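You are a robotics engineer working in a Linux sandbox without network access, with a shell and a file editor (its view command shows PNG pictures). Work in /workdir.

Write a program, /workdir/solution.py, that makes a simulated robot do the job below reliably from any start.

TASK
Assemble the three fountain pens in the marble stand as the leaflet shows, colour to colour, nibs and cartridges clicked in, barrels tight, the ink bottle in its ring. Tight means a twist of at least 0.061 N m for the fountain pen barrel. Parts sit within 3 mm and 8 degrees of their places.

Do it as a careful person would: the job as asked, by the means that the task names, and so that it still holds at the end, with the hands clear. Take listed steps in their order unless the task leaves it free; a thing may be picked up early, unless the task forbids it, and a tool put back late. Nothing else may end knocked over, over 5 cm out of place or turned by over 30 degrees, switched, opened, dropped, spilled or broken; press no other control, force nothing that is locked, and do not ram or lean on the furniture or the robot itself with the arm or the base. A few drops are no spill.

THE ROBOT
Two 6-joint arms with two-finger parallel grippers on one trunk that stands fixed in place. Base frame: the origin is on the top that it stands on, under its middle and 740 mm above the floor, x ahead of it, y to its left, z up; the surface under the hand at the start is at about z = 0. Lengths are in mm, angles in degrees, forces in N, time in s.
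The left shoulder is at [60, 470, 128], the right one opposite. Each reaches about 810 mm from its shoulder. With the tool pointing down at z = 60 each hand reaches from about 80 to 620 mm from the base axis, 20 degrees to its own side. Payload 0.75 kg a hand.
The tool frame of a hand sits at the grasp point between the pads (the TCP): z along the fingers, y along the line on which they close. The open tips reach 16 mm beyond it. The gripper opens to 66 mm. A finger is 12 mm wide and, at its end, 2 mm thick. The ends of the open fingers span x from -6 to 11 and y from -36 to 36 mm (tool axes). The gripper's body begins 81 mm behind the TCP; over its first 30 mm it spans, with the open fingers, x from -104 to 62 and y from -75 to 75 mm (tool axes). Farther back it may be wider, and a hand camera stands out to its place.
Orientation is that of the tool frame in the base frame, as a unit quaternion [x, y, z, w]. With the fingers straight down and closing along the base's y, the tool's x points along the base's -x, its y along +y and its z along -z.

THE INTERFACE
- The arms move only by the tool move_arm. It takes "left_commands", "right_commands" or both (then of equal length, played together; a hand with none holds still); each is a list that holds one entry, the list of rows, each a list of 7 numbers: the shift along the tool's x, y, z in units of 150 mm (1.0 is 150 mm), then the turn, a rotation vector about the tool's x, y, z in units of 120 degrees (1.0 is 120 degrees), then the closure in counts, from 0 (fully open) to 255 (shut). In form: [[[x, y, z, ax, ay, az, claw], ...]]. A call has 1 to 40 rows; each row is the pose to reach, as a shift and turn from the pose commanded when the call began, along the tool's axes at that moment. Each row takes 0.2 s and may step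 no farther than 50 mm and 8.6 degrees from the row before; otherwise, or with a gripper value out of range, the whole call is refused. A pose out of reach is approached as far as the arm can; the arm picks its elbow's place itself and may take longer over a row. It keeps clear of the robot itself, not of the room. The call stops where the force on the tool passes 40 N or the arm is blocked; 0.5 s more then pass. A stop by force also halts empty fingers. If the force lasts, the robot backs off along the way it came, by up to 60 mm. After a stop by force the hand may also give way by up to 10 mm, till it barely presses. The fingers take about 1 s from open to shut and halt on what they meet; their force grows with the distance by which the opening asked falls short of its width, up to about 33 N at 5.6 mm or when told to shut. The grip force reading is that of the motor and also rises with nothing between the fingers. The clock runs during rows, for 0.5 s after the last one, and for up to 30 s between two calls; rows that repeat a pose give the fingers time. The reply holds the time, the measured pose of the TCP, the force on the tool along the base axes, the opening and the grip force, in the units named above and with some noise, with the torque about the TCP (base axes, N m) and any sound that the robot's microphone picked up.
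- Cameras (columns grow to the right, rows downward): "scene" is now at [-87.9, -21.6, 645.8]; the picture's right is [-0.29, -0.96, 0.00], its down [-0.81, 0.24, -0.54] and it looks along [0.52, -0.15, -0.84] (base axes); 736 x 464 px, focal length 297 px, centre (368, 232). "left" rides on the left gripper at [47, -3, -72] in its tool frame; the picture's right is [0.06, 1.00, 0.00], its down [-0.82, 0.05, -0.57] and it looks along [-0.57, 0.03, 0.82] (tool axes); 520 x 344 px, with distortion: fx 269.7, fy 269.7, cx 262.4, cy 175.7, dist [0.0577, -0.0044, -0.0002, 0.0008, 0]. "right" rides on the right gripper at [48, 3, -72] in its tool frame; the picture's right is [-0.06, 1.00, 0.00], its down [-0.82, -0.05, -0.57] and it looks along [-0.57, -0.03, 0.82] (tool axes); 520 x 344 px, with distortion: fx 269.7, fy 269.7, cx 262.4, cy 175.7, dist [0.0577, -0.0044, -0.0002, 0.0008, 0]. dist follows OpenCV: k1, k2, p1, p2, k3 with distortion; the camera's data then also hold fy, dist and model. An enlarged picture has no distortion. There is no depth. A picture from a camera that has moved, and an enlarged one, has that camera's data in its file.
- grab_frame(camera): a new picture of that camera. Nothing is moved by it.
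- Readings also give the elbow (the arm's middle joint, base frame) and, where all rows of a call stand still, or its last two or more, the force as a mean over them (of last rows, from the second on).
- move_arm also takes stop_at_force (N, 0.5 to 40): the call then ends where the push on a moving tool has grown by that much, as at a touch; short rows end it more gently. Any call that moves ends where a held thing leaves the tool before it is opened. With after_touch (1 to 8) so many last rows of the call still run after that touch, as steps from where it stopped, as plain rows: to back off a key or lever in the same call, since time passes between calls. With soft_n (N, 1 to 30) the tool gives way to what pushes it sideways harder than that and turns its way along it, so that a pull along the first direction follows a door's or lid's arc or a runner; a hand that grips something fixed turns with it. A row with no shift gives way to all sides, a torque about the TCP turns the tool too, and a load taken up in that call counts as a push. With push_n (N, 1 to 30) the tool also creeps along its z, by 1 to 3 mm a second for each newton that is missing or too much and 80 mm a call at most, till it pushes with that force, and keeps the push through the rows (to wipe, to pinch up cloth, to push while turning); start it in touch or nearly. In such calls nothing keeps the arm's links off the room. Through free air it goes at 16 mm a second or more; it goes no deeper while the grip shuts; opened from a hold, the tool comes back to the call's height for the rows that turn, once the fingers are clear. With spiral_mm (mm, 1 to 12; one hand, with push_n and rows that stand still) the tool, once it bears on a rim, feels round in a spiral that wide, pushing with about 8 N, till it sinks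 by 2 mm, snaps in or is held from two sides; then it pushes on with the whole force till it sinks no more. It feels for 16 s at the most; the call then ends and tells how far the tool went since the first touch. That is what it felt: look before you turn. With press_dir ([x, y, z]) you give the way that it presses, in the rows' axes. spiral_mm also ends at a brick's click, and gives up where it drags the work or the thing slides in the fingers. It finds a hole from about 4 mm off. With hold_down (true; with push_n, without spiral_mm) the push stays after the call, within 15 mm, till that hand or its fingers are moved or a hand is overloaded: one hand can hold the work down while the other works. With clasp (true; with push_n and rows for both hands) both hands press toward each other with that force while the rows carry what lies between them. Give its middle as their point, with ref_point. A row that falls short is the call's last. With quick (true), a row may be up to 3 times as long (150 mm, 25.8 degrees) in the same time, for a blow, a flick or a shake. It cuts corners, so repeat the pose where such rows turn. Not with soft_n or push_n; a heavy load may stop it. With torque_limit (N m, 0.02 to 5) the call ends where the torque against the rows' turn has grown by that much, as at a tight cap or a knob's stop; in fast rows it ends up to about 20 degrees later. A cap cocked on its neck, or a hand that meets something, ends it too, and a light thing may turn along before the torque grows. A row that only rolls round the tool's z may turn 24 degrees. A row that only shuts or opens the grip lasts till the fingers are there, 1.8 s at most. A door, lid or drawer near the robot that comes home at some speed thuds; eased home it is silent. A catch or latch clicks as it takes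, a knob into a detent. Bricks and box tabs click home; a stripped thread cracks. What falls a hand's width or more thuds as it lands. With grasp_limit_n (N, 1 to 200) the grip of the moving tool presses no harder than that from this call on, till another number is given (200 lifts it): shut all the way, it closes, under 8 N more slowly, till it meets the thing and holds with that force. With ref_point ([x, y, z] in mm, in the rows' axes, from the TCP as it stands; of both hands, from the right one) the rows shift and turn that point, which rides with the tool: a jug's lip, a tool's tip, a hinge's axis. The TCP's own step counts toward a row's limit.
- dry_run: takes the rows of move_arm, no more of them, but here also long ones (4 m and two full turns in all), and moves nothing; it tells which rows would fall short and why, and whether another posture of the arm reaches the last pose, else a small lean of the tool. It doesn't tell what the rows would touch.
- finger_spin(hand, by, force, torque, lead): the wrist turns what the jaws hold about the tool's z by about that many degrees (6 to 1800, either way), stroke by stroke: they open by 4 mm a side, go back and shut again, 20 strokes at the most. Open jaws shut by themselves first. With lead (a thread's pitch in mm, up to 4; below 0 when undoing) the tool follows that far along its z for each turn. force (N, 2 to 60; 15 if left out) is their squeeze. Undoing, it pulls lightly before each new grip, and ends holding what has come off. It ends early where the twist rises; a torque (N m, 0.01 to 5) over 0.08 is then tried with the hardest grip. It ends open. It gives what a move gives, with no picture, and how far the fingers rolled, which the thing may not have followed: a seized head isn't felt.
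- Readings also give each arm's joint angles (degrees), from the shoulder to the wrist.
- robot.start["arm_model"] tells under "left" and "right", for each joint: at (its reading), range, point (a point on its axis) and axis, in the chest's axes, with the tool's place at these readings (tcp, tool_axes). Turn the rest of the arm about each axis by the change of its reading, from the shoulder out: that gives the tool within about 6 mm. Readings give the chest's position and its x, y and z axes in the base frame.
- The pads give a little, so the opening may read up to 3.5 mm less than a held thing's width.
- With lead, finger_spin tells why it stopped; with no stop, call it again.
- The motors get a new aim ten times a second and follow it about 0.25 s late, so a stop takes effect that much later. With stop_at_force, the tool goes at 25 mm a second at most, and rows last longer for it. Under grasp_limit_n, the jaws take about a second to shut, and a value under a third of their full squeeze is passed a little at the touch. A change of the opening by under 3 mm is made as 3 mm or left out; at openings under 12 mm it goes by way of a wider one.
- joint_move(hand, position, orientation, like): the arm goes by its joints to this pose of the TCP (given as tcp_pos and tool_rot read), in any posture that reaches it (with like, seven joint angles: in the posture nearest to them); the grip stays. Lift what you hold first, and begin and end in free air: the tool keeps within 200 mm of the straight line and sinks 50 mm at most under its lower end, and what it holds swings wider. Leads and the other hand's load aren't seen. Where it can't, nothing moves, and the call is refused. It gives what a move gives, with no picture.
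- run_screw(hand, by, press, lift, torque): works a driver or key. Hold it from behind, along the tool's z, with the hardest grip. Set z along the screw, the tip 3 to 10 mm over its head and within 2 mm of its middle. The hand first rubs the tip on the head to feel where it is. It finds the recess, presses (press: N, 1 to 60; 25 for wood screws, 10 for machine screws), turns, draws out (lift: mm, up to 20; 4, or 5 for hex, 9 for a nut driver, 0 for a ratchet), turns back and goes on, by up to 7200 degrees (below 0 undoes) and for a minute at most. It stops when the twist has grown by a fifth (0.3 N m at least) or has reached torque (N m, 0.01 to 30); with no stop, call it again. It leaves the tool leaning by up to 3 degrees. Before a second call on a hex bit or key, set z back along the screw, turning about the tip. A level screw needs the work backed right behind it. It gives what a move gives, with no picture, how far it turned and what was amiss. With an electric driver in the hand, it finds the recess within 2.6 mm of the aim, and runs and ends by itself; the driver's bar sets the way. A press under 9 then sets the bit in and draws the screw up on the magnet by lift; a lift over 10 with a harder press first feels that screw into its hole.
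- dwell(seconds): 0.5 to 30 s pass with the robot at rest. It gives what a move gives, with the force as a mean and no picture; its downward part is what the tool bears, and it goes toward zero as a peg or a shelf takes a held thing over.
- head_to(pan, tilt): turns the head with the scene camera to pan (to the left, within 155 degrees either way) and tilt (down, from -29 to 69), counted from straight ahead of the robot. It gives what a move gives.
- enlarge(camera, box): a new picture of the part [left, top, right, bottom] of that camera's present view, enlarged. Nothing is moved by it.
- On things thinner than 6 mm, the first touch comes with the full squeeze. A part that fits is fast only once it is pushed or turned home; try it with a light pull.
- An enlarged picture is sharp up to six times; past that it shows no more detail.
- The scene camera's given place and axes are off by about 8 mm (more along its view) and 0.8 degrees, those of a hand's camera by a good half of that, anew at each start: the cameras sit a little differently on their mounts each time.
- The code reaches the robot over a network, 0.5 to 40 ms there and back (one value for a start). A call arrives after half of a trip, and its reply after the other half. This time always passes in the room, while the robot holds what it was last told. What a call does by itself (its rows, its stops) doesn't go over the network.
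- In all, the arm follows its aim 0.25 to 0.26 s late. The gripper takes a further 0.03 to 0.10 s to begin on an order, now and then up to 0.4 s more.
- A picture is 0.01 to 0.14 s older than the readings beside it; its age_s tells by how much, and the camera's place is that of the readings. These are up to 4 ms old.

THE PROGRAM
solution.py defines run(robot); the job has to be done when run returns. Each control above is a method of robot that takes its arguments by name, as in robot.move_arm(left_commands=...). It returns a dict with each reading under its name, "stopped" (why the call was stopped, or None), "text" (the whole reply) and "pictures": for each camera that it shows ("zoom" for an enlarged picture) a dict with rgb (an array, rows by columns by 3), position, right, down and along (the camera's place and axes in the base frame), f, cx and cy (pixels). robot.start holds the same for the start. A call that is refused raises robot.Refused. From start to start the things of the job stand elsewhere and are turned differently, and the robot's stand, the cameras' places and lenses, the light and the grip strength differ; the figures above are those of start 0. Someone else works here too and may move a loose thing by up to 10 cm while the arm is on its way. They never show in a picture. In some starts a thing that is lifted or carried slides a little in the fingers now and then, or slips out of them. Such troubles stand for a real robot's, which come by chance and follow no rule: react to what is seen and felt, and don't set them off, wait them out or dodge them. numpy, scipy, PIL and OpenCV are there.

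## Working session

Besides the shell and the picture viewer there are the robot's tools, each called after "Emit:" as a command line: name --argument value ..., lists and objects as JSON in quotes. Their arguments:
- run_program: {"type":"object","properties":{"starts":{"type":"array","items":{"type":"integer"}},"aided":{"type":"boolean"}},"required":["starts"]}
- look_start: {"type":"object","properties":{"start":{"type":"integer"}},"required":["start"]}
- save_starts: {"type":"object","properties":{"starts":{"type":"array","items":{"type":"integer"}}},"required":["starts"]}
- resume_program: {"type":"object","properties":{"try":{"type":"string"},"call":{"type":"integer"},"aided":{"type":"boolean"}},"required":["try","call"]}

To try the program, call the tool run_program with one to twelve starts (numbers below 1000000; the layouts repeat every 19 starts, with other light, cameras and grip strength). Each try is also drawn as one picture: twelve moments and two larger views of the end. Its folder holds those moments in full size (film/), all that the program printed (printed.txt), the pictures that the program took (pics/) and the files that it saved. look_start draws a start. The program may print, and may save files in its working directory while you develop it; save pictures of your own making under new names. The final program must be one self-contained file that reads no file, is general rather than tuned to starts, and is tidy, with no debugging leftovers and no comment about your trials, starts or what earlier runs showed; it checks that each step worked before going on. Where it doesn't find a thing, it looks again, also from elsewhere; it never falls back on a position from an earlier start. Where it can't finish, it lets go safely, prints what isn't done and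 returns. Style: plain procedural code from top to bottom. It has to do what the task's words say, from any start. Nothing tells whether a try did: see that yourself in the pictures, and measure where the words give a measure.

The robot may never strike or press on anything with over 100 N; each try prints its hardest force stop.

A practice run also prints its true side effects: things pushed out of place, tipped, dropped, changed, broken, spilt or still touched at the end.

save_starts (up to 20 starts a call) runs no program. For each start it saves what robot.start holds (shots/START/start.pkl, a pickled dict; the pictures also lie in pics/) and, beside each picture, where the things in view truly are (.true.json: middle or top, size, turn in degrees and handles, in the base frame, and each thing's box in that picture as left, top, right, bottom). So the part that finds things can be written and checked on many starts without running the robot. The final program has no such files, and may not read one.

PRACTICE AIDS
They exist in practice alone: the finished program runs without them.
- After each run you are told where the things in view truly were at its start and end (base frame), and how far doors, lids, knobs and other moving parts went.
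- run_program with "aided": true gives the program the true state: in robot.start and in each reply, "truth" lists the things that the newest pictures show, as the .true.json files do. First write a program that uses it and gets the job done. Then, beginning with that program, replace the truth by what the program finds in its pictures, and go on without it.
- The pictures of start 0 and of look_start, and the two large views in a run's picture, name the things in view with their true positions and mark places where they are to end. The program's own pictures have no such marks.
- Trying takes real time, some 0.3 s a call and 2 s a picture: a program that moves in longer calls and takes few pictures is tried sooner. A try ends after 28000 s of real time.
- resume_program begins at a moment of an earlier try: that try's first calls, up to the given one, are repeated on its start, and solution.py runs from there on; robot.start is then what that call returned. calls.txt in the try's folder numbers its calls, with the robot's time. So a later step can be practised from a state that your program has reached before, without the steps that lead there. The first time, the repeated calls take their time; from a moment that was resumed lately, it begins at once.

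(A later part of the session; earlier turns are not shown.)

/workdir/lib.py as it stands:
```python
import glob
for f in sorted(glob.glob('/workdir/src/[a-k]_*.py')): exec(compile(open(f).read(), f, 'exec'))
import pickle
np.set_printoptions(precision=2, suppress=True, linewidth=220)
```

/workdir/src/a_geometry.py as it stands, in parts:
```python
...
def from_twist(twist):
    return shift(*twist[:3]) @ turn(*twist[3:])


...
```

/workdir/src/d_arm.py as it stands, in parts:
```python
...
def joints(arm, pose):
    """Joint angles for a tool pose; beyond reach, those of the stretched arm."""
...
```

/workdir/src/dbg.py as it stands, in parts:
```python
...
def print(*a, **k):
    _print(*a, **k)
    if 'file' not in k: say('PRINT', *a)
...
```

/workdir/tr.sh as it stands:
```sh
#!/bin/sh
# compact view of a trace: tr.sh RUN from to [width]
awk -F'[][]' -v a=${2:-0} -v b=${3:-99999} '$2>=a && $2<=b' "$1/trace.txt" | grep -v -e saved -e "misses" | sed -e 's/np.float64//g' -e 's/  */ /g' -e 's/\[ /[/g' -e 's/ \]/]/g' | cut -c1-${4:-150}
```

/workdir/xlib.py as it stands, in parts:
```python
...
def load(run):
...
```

```bash
cd /workdir; python3 - <<'E'
import pickle
from lib import *
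L=pickle.load(open('runs/028_start40/log.pkl','rb'))
for i in list(range(158,168))+list(range(201,206))+list(range(221,226)):
    e=L[i-1]; r=e['r']
    if e['name']!='move_arm': print(i,e['name']); continue
    h=[k for k in e['args'] if k.endswith('commands')][0].split('_')[0]
    rows=e['args'][h+'_commands'][0]; aim=e['aims'][h]@from_twist(np.array(rows[-1][:6])*[150,150,150,120,120,120])
    arm={'shoulder':np.array([60,470 if h=='left' else -470,128.])}
    print(i,h,len(rows),r['clock'],np.array(r[h+'_tcp_pos'])-aim[:3,3],r[h+'_joint angles'],joints(arm,aim).round(0),r[h+'_force'],[l[:150] for l in r['text'].split('\n') if not l.startswith(('left','right','chest','head','clock'))])
E
```

```text
158 left 40 318.3 [ 0.23 -0.64 -5.49] [93.9, -25.1, 0.0, 94.8, 0.0, 100.0, -8.9] [-94. -26.  94.  -0. 100.   9.] [0.4, 3.0, -6.1] []
159 left 19 321.8 [-7.49  0.39 48.64] [94.6, 8.8, 0.0, 103.2, -11.5, 79.9, -25.3] [-95.  16. 105.  14.  76.  25.] [-1.7, -2.0, 4.3] []
160 enlarge
161 enlarge
162 left 1 323.4 [-7.39  0.59 48.24] [94.6, 8.9, 0.0, 103.3, -11.5, 79.8, -25.3] [-95.  16. 105.  14.  76.  25.] [-0.1, -1.2, 3.8] []
163 left 6 324.7 [-10.28  -0.9   54.24] [94.6, 9.9, 0.0, 104.4, -11.9, 78.6, -25.1] [-94.  17. 106.  15.  74.  25.] [-0.7, -1.8, 3.4] []
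164 left 9 327.0 [-10.89  -0.47  53.46] [94.2, 9.1, 0.0, 107.0, -11.9, 76.0, -24.8] [-94.  17. 109.  15.  71.  25.] [-1.0, -2.0, 3.6] []
165 enlarge
166 left 14 330.5 [-10.31  -1.46  53.93] [93.8, 9.1, 0.0, 108.3, -11.9, 74.2, -24.8] [-93.  17. 110.  15.  70.  25.] [-0.1, -1.7, 4.7] []
167 left 31 337.3 [-10.09  -1.    53.73] [93.5, 9.3, 0.0, 108.8, -11.7, 73.7, -24.8] [-93.  17. 110.  15.  69.  25.] [-0.1, -1.5, 4.7] []
201 right 3 405.1 [-1.04 -5.63 -4.13] [91.7, 43.9, 0.0, 57.3, -15.1, 58.6, -134.7] [  92.   44.   57.  -15.   58. -134.] [0.7, -16.0, 0.0] []
202 right 4 406.4 [-0.96 -5.41 -3.21] [91.2, 46.1, 0.0, 56.2, -14.9, 57.6, -135.6] [  91.   46.   55.  -15.   57. -135.] [0.1, -16.3, 0.2] []
203 enlarge
204 right 5 408.1 [-2.07 -4.69 -2.69] [91.1, 47.7, 0.0, 54.6, -14.9, 57.8, -135.6] [  91.   48.   54.  -15.   57. -135.] [0.9, -18.2, -0.4] []
205 right 7 410.0 [-2.31 -3.51 -0.14] [91.0, 47.7, 0.0, 55.1, -14.9, 57.1, -135.4] [  91.   48.   55.  -15.   57. -135.] [0.7, 5.3, 2.5] []
221 left 3 441.4 [19.15  4.5  17.98] [92.2, 14.1, 0.0, 105.7, -13.6, 76.6, -24.9] [-96.  16. 106.  14.  74.  26.] [-0.4, 1.1, 2.6] []
222 left 6 443.1 [18.13  2.66 18.63] [90.6, 14.4, 0.0, 107.9, -13.6, 73.6, -24.9] [-94.  17. 109.  15.  71.  25.] [0.4, -2.2, 3.6] []
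223 enlarge
224 left 8 445.5 [19.86  2.85 18.65] [89.7, 14.5, 0.0, 109.3, -13.6, 71.8, -25.0] [-94.  17. 110.  15.  69.  25.] [0.3, -2.1, 4.1] []
225 left 16 449.2 [19.88  2.53 17.97] [89.7, 14.8, 0.0, 109.5, -13.8, 71.4, -24.8] [-93.  17. 110.  15.  69.  25.] [-0.4, -2.3, 4.6] []
```

```bash
cd /workdir; ./tr.sh runs/028_start40 370 400; ./tr.sh runs/028_start40 512 545 130; ./tr.sh runs/028_start40 605 800 130 | grep -v creep
```

```text
[373] creep left -0.4: -1.3,0.5,-1 -0.0,0.5,-0 0.7,0.7,-0 -0.1,0.2,-1 0.0,-0.1,0
[375] side_view off [0. 0. 4.] worth 196
[376] DROP blue nib ('travel', 0.9966637945838983) at [194.6 9.7 101.7]
[378] PRINT blue nib: dropped on purpose
[392] sightings 36s 0.95 [180.5 -25.7 39.7] head -90 | 0.86 [188.8 -27.4 31.8] head -105 | 0.79 [180.4 -56.4 39.7] head 90 |
[392] truth ([191.0, -33.0, 30.0], 82, -10.0)
[398] sightings 24s 0.89 [187.2 -25.9 31.8] head -90 | 0.81 [187.9 -59.5 31.8] head 90 | 0.81 [186. -25.7 39.7] head -105 |
[398] truth ([191.0, -33.0, 30.0], 82, -10.0)
[512] look #51 yellow nib m0.86 L147 moved [0.2 -1.2 0.4] lean [0.2 0.4] yaw -0.1 est-true [-3.6 7.2 0.2] tilt 0
[512] === red cartridge t=962 real 546
[512] plan_grasp right around 30 tilt 15 cost 4.5
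[519] look #52 red cartridge m0.99 L32 moved [-0.7 -1.7 0.3] lean [-0.1 0.] yaw -0.1 est-true [-4.9 6.2 0.3] tilt 0
[519] plan_grasp right around 30 tilt 15 cost 3.9
[523] look #53 red cartridge m0.89 L52 moved [-0.2 0.2 0.4] lean [0.3 0.3] yaw -0.0 est-true [-5.2 6.3 0.7] tilt 0
[529] creep left -0.3: -1.4,-1.0,-0 -0.1,-0.9,0 -0.8,0.1,-1 0.1,-0.4,0 0.9,0.4,0
[531] side_view off [0. 0. 4.] worth 211
[531] PRINT red cartridge: the right arm has no clear way
[537] side_view off [18.4 -18.4 4.] worth 257
[540] look #54 red cap m0.84 L231 moved [2. 1.3 0.9] lean [0.2 0.2] yaw -0.4 est-true [-2.1 7.6 0.9] tilt 0
[541] load #55 m0.97 tip moved [-0.4 -0.1 -0.7] turn [0.1 -0.2 0.] est-true [-2.1 7.5 0.5] tilt 0
[607] side_view off [0. 0. 4.] worth 205
[608] DROP red barrel ('travel', 0.9142445951679856) at [170.8 20.9 177.9]
[609] heard: thud
[610] PRINT red barrel: dropped on purpose
[624] sightings 9s 1.15 [215.8 4.9 39.7] head -30 | 1.11 [242.5 -0.4 7.7] head -30 | 1.03 [219. 12. 7.7] head 150 |
[624] truth ([239.0, -4.0, 8.0], 90, 64.0)
[631] sightings 13s 1.27 [234.6 2.8 7.7] head -30 | 0.91 [234.5 3.9 7.7] head 150 | 0.88 [216.1 13.6 7.7] head 150 |
[631] truth ([239.0, -4.0, 8.0], 90, 64.0)
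[638] look #65 red barrel m0.52 L193 moved [2. 3. -1.2] lean [51.7 -24.8] yaw -0.2 est-true [-3.8 7.2 -1.6] tilt 90
[638] plan_grasp right around 0 tilt -78 cost 7.4
[641] look #66 red barrel m1.00 L134 moved [-0.9 0. -0.6] lean [51.7 -24.8] yaw -0.1 est-true [-4.7 7.2 -1.6] tilt 90
[641] plan_grasp right around 0 tilt -78 cost 7.4
[645] look #67 red barrel m1.00 L141 moved [0.4 -0. 0.3] lean [51.6 -24.8] yaw 0.0 est-true [-4.3 7.2 -1.3] tilt 90
[653] side_view off [0. 0. 0.] worth 0
[656] look #68 red cap m0.00 L0 moved [0. 0. 0.] lean [0. 0.] yaw -0.0 est-true [-1.8 6.9 0.] tilt 0
[656] PRINT red barrel: the red cap is not where it was
[670] side_view off [0. 0. 0.] worth 0
[673] look #69 red cap m0.00 L0 moved [0. 0. 0.] lean [0. 0.] yaw 0.0 est-true [-1.8 6.9 0.] tilt 0
[673] PRINT red barrel: the red cap is not where it was
[687] side_view off [0. 0. 0.] worth 0
[690] look #70 red cap m0.00 L0 moved [0. 0. 0.] lean [0. 0.] yaw 0.0 est-true [-1.8 6.9 0.] tilt 0
[690] PRINT red barrel: the red cap is not where it was
[704] set_down 
[719] set_down [282.6 -210.3 3.9]
[719] PRINT red barrel: it has to be taken anew
[733] sightings 7s 1.82 [320.7 -207.1 7.7] head 0 | 1.30 [318.7 -207.5 7.7] head 180 | 1.19 [331.7 -207.3 7.7] head 0 |
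[733] truth ([325.0, -215.0, 8.0], 90, 90.0)
[740] look #72 red barrel m0.56 L189 moved [0.2 -2.3 1.] lean [57.3 -0.4] yaw 0.1 est-true [-4.1 5.8 -0.1] tilt 90
[740] plan_grasp right around 179 tilt 66 cost 7.2
[743] look #73 red barrel m0.99 L168 moved [-0.3 0.1 -1.2] lean [57.3 -0.4] yaw 0.0 est-true [-4.4 6. -0.7] tilt 90
[743] plan_grasp right around 179 tilt 66 cost 7.9
[747] look #74 red barrel m0.95 L157 moved [0.7 0.1 0.4] lean [57.3 -0.4] yaw -0.1 est-true [-3.7 6.1 -0.4] tilt 90
[755] side_view off [0. 16. 4.] worth 203
[758] look #75 red cap m0.79 L241 moved [-0.5 -0.4 0.8] lean [0.6 0.3] yaw 0.9 est-true [-3.1 6. 0.8] tilt 0
[759] load #76 m0.94 tip moved [-0.7 -0.3 -1.4] turn [0.2 -0.4 0.2] est-true [-3.6 7.4 0.2] tilt 1
[775] lower [2.8 -1.1 10.9 -0.8 -0.9 -0.] F [1.5 3.2 11.7] w 14.3 g 33
[778] look #77 red cap m0.91 L133 moved [-0.7 -0.7 -0.6] lean [-0.1 -0.1] yaw -0.5 est-true [-2.9 6.9 0.2] tilt 0
[779] load #78 m0.92 tip moved [0.1 0. 0.1] turn [0.1 0.1 -0.] est-true [-3.9 6.8 0.] tilt 1
[785] lower [2.3 -1.6 11.6 -0.6 -0.7 -0.4] F [4. 3.7 11.] w 14.3 g 32
[788] look #79 red cap m0.90 L123 moved [-0.3 0. -0.2] lean [-0.2 -0.1] yaw 0.0 est-true [-3. 6.9 -0.] tilt 0
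[789] load #80 m0.92 tip moved [0. -0. 0.] turn [0.1 0. -0.] est-true [-3.4 7.3 0.2] tilt 0
[795] lower [2.4 -1.8 11.7 -0.6 -0.9 -0.4] F [5.5 5.4 10.8] w 14.3 g 33
[798] look #81 red cap m0.91 L138 moved [0. 0.1 0.2] lean [-0.2 -0.] yaw -0.0 est-true [-2.9 6.9 0.1] tilt 0
[799] load #82 m0.91 tip moved [0.2 -0.1 0.4] turn [0. 0.5 0.1] est-true [-3.8 6.8 0.5] tilt 1
```

```bash
cd /workdir; grep -e === -e DROP runs/028_start42/trace.txt | cut -c1-100; grep -e sightings -e truth -e "look.*red nib" runs/028_start42/trace.txt | sed -e 's/  */ /g' | cut -c1-140 | awk 'NR<14'; echo; grep -A14 "DROP bottle" runs/028_start42/trace.txt | sed -e 's/  */ /g' | cut -c1-150;  grep -A9 "DROP yellow cart" runs/028_start42/trace.txt | sed -e 's/  */ /g' | cut -c1-150
```

```text
[9] === red cap t=9 real 23
[44] DROP red cap ('travel', 0.38278964915563635) at [372.9 119.1  40.2]
[102] === blue cap t=192 real 132
[161] === yellow cap t=292 real 191
[200] === red nib t=348 real 223
[217] DROP red nib ('travel', 0.38278964915563635) at [205.7  94.3  94.8]
[1177] === blue nib t=2998 real 2265
[1222] === yellow nib t=3055 real 2291
[1269] === blue cartridge t=3123 real 2323
[1304] === yellow cartridge t=3173 real 2344
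[1321] DROP yellow cartridge ('travel', 0.6006777679955064) at [ 285.2 -118.8  109.8]
[1398] === blue barrel t=3292 real 2393
[1505] === bottle t=3492 real 2520
[1521] DROP bottle ('travel', 0.009063026922060872) at [ 83.  -34.5   7.7]
[60] sightings 21s 1.26 [373.5 121.9 29. ] up | 1.21 [392.9 126.5 9.5] head 14 | 0.95 [394.3 126.6 9.5] head -165 |
[60] truth
[204] look #27 red nib m0.90 L155 moved [-0. 0.6 0.8] lean [-0.6 -0.3] yaw -0.0 est-true [-0.5 7.7 0.8] tilt 0
[208] look #28 red nib m0.91 L150 moved [-0. -0.7 -0.7] lean [-0.6 -0.3] yaw -0.0 est-true [-0.6 7.1 0.1] tilt 0
[233] sightings 16s 0.69 [205.6 83.8 7.7] head -59 | 0.68 [211.2 86.4 7.7] head -75 | 0.59 [194.4 79.8 31.8] head -59 |
[233] truth ([205.0, 70.0, 23.0], 46, 59.0)
[240] sightings 8s 0.68 [196. 60.3 31.8] head 45 | 0.66 [208.9 79. 31.8] head -120 | 0.65 [193.3 76.5 7.7] head -135 |
[240] truth ([205.0, 70.0, 23.0], 46, 59.0)
[247] sightings 12s 0.82 [254.8 601.6 7.7] head 14 | 0.67 [271.2 635. 7.7] head -75 | 0.65 [254.3 605.3 7.7] head 0 |
[247] truth ([205.0, 70.0, 23.0], 46, 59.0)
[253] sightings 10s 1.14 [206.3 78.4 31.8] head -105 | 0.93 [198.8 68.7 7.7] head -105 | 0.72 [191. 39.4 7.7] head 75 |
[253] truth ([205.0, 70.0, 23.0], 46, 59.0)
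[259] sightings 7s 0.72 [203.6 79.6 31.8] head -75 | 0.69 [198.4 76.6 31.8] head -59 | 0.65 [218.9 73. 7.7] head -59 |

[1521] DROP bottle ('travel', 0.009063026922060872) at [ 83. -34.5 7.7]
[1523] PRINT bottle: dropped on purpose
[1530] saved again_1530
[1537] sightings 81s 1.03 [ 82.6 -33.9 26.5] up | 0.54 [581.5 572.7 22. ] head 119 | 0.50 [562.5 586.1 26.5] up |
[1537] truth
[1544] sightings 82s 0.96 [ 82.3 -35.2 26.5] up | 0.87 [-337.3 -232.3 22. ] head 180 | 0.82 [ -79.2 -341.4 22. ] head -135 |
[1544] truth
[1550] sightings 103s 1.13 [ 80.2 -34.2 26.5] up | 0.62 [-186.3 364.5 22. ] head 119 | 0.62 [-181.8 354.5 22. ] head 119 |
[1550] truth
[1556] sightings 139s 1.31 [ -88. -397.1 22. ] head -90 | 1.20 [-103.7 -372.8 22. ] head -135 | 1.19 [ 82.9 -34.2 26.5] up |
[1556] truth
[1562] look #72 bottle m0.90 L277 moved [-1.2 0.2 -0.8] lean [-0.3 0.3] yaw 0.1 est-true [-0.1 5.8 -1.3] tilt 0
[1562] plan_grasp right around 0 tilt 0 cost 1.4
[1567] look #73 bottle m0.83 L248 moved [ 0.5 0. -0.3] lean [-0.4 -0.1] yaw 0.1 est-true [ 0.4 6. -1.6] tilt 0
[1567] plan_grasp right around 0 tilt 0 cost 1.4
[1321] DROP yellow cartridge ('travel', 0.6006777679955064) at [ 285.2 -118.8 109.8]
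[1323] PRINT yellow cartridge: dropped on purpose
[1330] saved again_1330
[1337] sightings 10s 1.48 [ 263.9 -125.8 35.6] head -165 | 1.09 [ 272.7 -123.3 35.6] head 14 | 0.89 [ 273.9 -123.7 35.6] head -165 |
[1337] truth
[1343] look #61 yellow cartridge m0.65 L82 moved [ 1.5 -0.1 -6.8] lean [-56.8 -7.7] yaw -0.2 est-true [-0.1 6.7 0.8] tilt 90
[1343] PRINT yellow cartridge: the fingers cannot get at it
[1350] PRINT yellow cartridge: the fingers cannot get at it
[1357] PRINT yellow cartridge: the fingers cannot get at it
[1364] PRINT yellow cartridge: the fingers cannot get at it
```

```bash
cd /workdir; ls; wc -l src/*.py; cat conf.txt; cat build.sh
```

```text
__pycache__
ba.py
build.sh
conf.txt
ed.py
exp.py
fr.py
h1.py
lg.py
lib.py
m1.py
m2.py
m3.py
m4.py
m5.py
m6.py
m7.py
mont.py
mv.py
p1.py
p2.py
pics
resume.txt
runs
s1.py
s2.py
shapes0.py
shots
solution.py
src
src_ctx2
src_ctx3
src_ctx4
src_ctx5
src_ctx6
st.py
start0
sv.py
t1.py
t2.py
t3.py
t4.py
t5.py
t6.py
t7.py
tmp
tr.sh
vis0.py
xlib.py
z1.py
   74 src/a_geometry.py
  170 src/b_shapes.py
  213 src/c_fit.py
  187 src/d_arm.py
  171 src/dbg.py
  123 src/e_look.py
  137 src/f_plan.py
  163 src/g_find.py
   55 src/h_hands.py
  157 src/i_ready.py
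  243 src/j_work.py
   90 src/k_job.py
   62 src/x0.py
    8 src/x1.py
   13 src/x2.py
 1866 total
{'drop': {'cap': .5, 'nib': .5, 'cartridge': .5, 'barrel': .5, 'bottle': .7}}
#!/bin/sh
cd /workdir/src; cat [a-k]_*.py "$@" > ../solution.py; python3 -m py_compile ../solution.py
```

```bash
cd /workdir; cat src/a_*.py src/b_*.py
```

```text
"""Assembles three fountain pens in the marble stand and sets the ink bottle in its ring.

Things are found with the head camera and measured with the hand cameras, by fitting
the outline of a known shape to the edges in a picture. Lengths are in mm, angles in
degrees, and poses are 4 x 4 matrices. A part's origin is the middle of its lower end.
"""
from contextlib import suppress
from itertools import combinations, product

import cv2
import numpy as np
from numpy.linalg import inv, norm
from scipy.optimize import least_squares
from scipy.spatial.transform import Rotation


class Setback(Exception):
    """A step did not work and has to be tried again."""


# ---------------------------------------------------------------- poses

def shift(x=0.0, y=0.0, z=0.0):
    pose = np.eye(4)
    pose[:3, 3] = x, y, z
    return pose


def turn(x=0.0, y=0.0, z=0.0):
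    pose = np.eye(4)
    pose[:3, :3] = cv2.Rodrigues(np.radians(np.array([x, y, z], float)))[0]
    return pose


def to_twist(pose):
    """A pose as six numbers: its shift and its rotation vector."""
    return np.r_[pose[:3, 3], Rotation.from_matrix(pose[:3, :3]).as_rotvec(degrees=True)]


def from_twist(twist):
    return shift(*twist[:3]) @ turn(*twist[3:])


def apply(pose, points):
    return np.asarray(points, float) @ pose[:3, :3].T + pose[:3, 3]


def unit(vectors):
    return vectors / np.maximum(norm(vectors, axis=-1, keepdims=True), 1e-9)


def turn_between(a, b):
    """The shortest turn that takes direction a to direction b."""
    axis = np.cross(a, b)
    return turn(*unit(axis) * np.degrees(np.arctan2(norm(axis), np.dot(a, b))))


def lean_of(pose):
    return np.degrees(np.arccos(np.clip(pose[2, 2], -1, 1)))


def heading_of(vector):
    return np.degrees(np.arctan2(vector[1], vector[0]))


def upright(pose, height, pivot=0.0):
    """A pose set straight at a height, by a turn about a point on its axis."""
    return shift(*apply(pose, (0, 0, pivot))[:2], height) @ turn(z=heading_of(pose[:3, 0]))


def ramp(x, low, high):
    return np.clip((x - low) / (high - low), 0, 1)


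# ---------------------------------------------------------------- shapes
# A shape has triangles, which hide what lies behind them, and short pieces of edge:
# point, direction, the two faces' normals, their materials, mark, length.
# An edge with a mark shows even where it is not part of the silhouette.

RED, BLUE, YELLOW, BRASS, MARBLE, BLACK, WHITE, PLAIN = range(8)
COLOURS = {RED: 'red', BLUE: 'blue', YELLOW: 'yellow'}


def lathe(profile, sides=72, creases=(), ribs=False):
    """A turned or six-sided solid. Profile rows: radius, height, material up to the next row."""
    def ring(radius, height, count):
        angle = (np.arange(count + 1) + 0.5) * 2 * np.pi / count
        radius = radius / np.cos(np.pi / count) if count == 6 else radius
        return np.c_[radius * np.cos(angle), radius * np.sin(angle), np.full(count + 1, height)]

    def add(a, b, normal1, normal2, material1, material2, mark):
        length = norm(b[0] - a[0])
        pieces = max(1, round(length))
        rest = np.tile([material1, material2, mark, length / pieces], (sides, 1))
        for along in (np.arange(pieces) + 0.5) / pieces:
            edges.append(np.c_[a + (b - a) * along, (b - a) / length, normal1, normal2, rest])

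    edges, triangles, before = [], [], None
    angle = (np.arange(sides) + 1.0) * 2 * np.pi / sides
    for i, ((r0, z0, material), (r1, z1, _)) in enumerate(zip(profile, profile[1:])):
        normal = unit(np.c_[(z1 - z0) * np.cos(angle), (z1 - z0) * np.sin(angle), np.full(sides, r0 - r1)])
        low, high = ring(r0, z0, sides), ring(r1, z1, sides)
        if before and r0 > 0:
            add(low[:-1], low[1:], before[0], normal, before[1], material, before[1] != material or i in creases)
        if z1 != z0 and min(r0, r1) > 0:
            add(low[:-1], high[:-1], np.roll(normal, 1, 0), normal, material, material, ribs and z1 > z0)
        low, high = ring(r0, z0, min(sides, 18)), ring(r1, z1, min(sides, 18))
        triangles += [np.stack([low[:-1], low[1:], high[1:]], 1), np.stack([low[:-1], high[1:], high[:-1]], 1)]
        before = normal, material
    return {'edges': np.vstack(edges), 'triangles': np.vstack(triangles)}


def loft(low, high, material):
    """A solid between two rectangles, each given as x from, x to, y from, y to, z."""
    corners = np.array([p for a, b, c, d, z in (low, high) for p in ((a, c, z), (b, c, z), (b, d, z), (a, d, z))], float)
    faces = [(3, 2, 1, 0), (4, 5, 6, 7)] + [(i, (i + 1) % 4, (i + 1) % 4 + 4, i + 4) for i in range(4)]
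    normals, edges = {}, []
    for face in faces:
        for i in range(4):
            normals[face[i - 1], face[i]] = unit(np.cross(corners[face[2]] - corners[face[0]], corners[face[3]] - corners[face[1]]))
    for (i, j), normal in normals.items():
        if i < j:
            side = corners[j] - corners[i]
            pieces = max(1, round(norm(side)))
            edges += [[*(corners[i] + side * along), *unit(side), *normal, *normals[j, i], material, material, 0, norm(side) / pieces]
                      for along in (np.arange(pieces) + 0.5) / pieces]
    return {'edges': np.array(edges), 'triangles': corners[[t for a, b, c, d in faces for t in ((a, b, c), (a, c, d))]]}


def placed(shape, pose):
    edges = shape['edges'].copy()
    edges[:, :3] = apply(pose, edges[:, :3])
    for k in (3, 6, 9):
        edges[:, k:k + 3] = edges[:, k:k + 3] @ pose[:3, :3].T
    return {'edges': edges, 'triangles': apply(pose, shape['triangles'])}


def above(shape, height):
    return {**shape, 'edges': shape['edges'][shape['edges'][:, 2] >= height]}


def joined(shapes):
    return {key: np.vstack([shape[key] for shape in shapes]) for key in ('edges', 'triangles')}


SLAB_TOP = 24.05
SOCKETS = {RED: (-80.2, 5.87), BLUE: (-28.2, 5.87), YELLOW: (23.8, 5.87)}
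RING = (81.9, 0.0)

# hold: where the fingers take a part, and width: how thick it is there. home and seat: the height of its lower end at
# first and at last, and how deep it then sits in something. entry: how far above its seat it meets what takes it.
PARTS = {'cap': {'length': 58, 'middle': 29, 'radius': 9.5, 'hold': 43, 'width': 16.4, 'home': (0, 0), 'seat': (24, 24), 'entry': 24},
         'nib': {'length': 64, 'middle': 46, 'radius': 7.7, 'hold': 52, 'width': 15, 'home': (12, 42), 'seat': (40, 42), 'entry': 42},
         'cartridge': {'length': 38, 'middle': 19, 'radius': 3.6, 'hold': 31, 'width': 7.2, 'home': (18, 14), 'seat': (92, 12), 'entry': 12},
         'barrel': {'length': 77, 'middle': 39, 'radius': 7.7, 'hold': 54, 'width': 15.3, 'home': (18, 14), 'seat': (92, 0), 'entry': 38},
         'bottle': {'length': 53, 'middle': 30, 'radius': 22, 'hold': 46, 'width': 26.4, 'home': (0, 0), 'seat': (24, 8), 'entry': 8}}
CLICKING = ('nib', 'cartridge')


def stand_shape():
    top = SLAB_TOP
    socket = lathe([(13, top, MARBLE), (12.02, top, BRASS), (12.02, 48, BRASS), (10.44, 48, BRASS), (8.62, 46, BRASS), (8.62, top, BRASS)], 6, (2, 3))
    ring = lathe([(27, top, MARBLE), (25.82, top, BRASS), (25.82, 32.07, BRASS), (22.71, 32.07, BRASS), (22.71, top, MARBLE), (21.7, top, MARBLE)])
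    pieces = [loft((-117.2, 117.2, -41.55, 41.55, 2.7), (-117.2, 117.2, -41.55, 41.55, top), MARBLE), placed(ring, shift(*RING))]
    for colour, (x, y) in SOCKETS.items():
        dot = lathe([(8, top + 0.2, MARBLE), (6.95, top + 0.2, colour), (0, top + 0.2, colour)], 36)
        pieces += [placed(socket, shift(x, y)), placed(dot, shift(x, -26.17))]
    return joined(pieces)


def part_shape(kind, c):
    if kind == 'cap':
        return joined([lathe([(0, 0, c), (6.65, 0, c), (8.23, 1.4, c), (8.23, 58, c), (6.5, 58, c)], 6, (3,), True),
                       lathe([(7.3, 58, c), (6.95, 58, c), (5.93, 57, c), (5.93, 40, c)], creases=(1, 2))])
    if kind == 'nib':
        return lathe([(0, 19.8, BLACK), (4.36, 19.8, BLACK), (5.57, 42.2, c), (7.78, 42.2, c), (7.36, 52, c), (5.57, 52, BLACK),
                      (5.57, 62.7, BLACK), (4.85, 64, BLACK), (4.02, 63.2, c), (4.02, 52, c)], creases=(4, 7))
    if kind == 'cartridge':
        return lathe([(0, 0, c), (2.3, 0, c), (3.69, 3.2, c), (3.69, 30.95, WHITE), (3.69, 34.95, c), (3.69, 35.9, c), (3, 38, c), (0, 38, c)], creases=(6,))
    if kind == 'barrel':
        return lathe([(5.8, 0, c), (7.77, 0, BRASS), (7.77, 3, c), (7.69, 51, c), (6.7, 73, c), (4.9, 77, c), (0, 77, c)], creases=(5,))
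    return lathe([(0, 0, PLAIN), (20.5, 0, PLAIN), (22, 1.5, PLAIN), (22.3, 9.6, WHITE), (22.3, 27.7, BLACK), (20.55, 31.5, BLACK), (18.6, 35, BLACK),
                  (13.45, 39, BLACK), (13.45, 51.7, BLACK), (12.1, 53, BLACK), (0, 53, BLACK)])


def finger_section(z):
    """A finger's cut at a tool z: x from, x to, and from how far to how far behind its pad."""
    tip, root = np.array([-1.14, 8.63, -0.11, 2.22]), np.array([-17.48, 17.91, 4.51, 22.38])
    return tip + (root - tip) * (15.94 - z) / 45.94


def finger_shape(width):
    """Both fingers in the tool frame. Only their front part has edges to measure."""
    def finger(z):
        a, b, c, d = finger_section(z)
        return (a, b, width / 2 + c, width / 2 + d, z), (a, b, -width / 2 - d, -width / 2 - c, z)

    return above(joined([loft(root, tip, BLACK) for root, tip in zip(finger(-65), finger(15.94))]), -25)


def new_thing(kind, colour=None, **facts):
    """sunk is how deep a thing sits in something, on what it moves with, fast whether it is to stay there, grip its pose
    in the hand that holds it, and sought where it was looked for in vain."""
    thing = {'kind': kind, 'colour': colour, 'shape': None, 'length': 0, 'seat': (0, 0), 'pose': None, 'sunk': 0, 'on': None,
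             'fast': False, 'grip': None, 'sought': [], 'fumbles': 0, 'turned': 0}
    if kind in PARTS:
        thing.update(PARTS[kind], shape=part_shape(kind, colour), sunk=PARTS[kind]['home'][1])
    return {**thing, **facts}


def lies(part):
    return lean_of(part['pose']) > 30


def name_of(thing):
    return f"{COLOURS.get(thing['colour'], '')} {thing['kind']}".strip()


def put_thing(cell, thing, pose):
    """Gives a thing a new pose; what sits on it goes along."""
    for other in cell['things']:
        if other['on'] is thing:
            put_thing(cell, other, pose @ inv(thing['pose']) @ other['pose'])
    thing['pose'] = pose


def seen_at(cell, thing, pose):
    """Gives a thing the pose in which it was seen; a holder that it stands in has moved with it."""
    if thing['on'] and thing['on']['kind'] == 'holder':
        put_thing(cell, thing['on'], shift(*(pose - thing['pose'])[:2, 3]) @ thing['on']['pose'])
    put_thing(cell, thing, pose)


def target_of(cell, part):
    return cell['stand'] if part['kind'] in ('cap', 'bottle') else cell['pens'][part['colour']]


def seat_of(cell, part):
    """The pose in which a part is to end, but for its turn."""
    target = target_of(cell, part)
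    place = SOCKETS.get(part['colour'], RING) if target is cell['stand'] else (0, 0)
    return target['pose'] @ shift(*place, part['seat'][0] - target['seat'][0])
```

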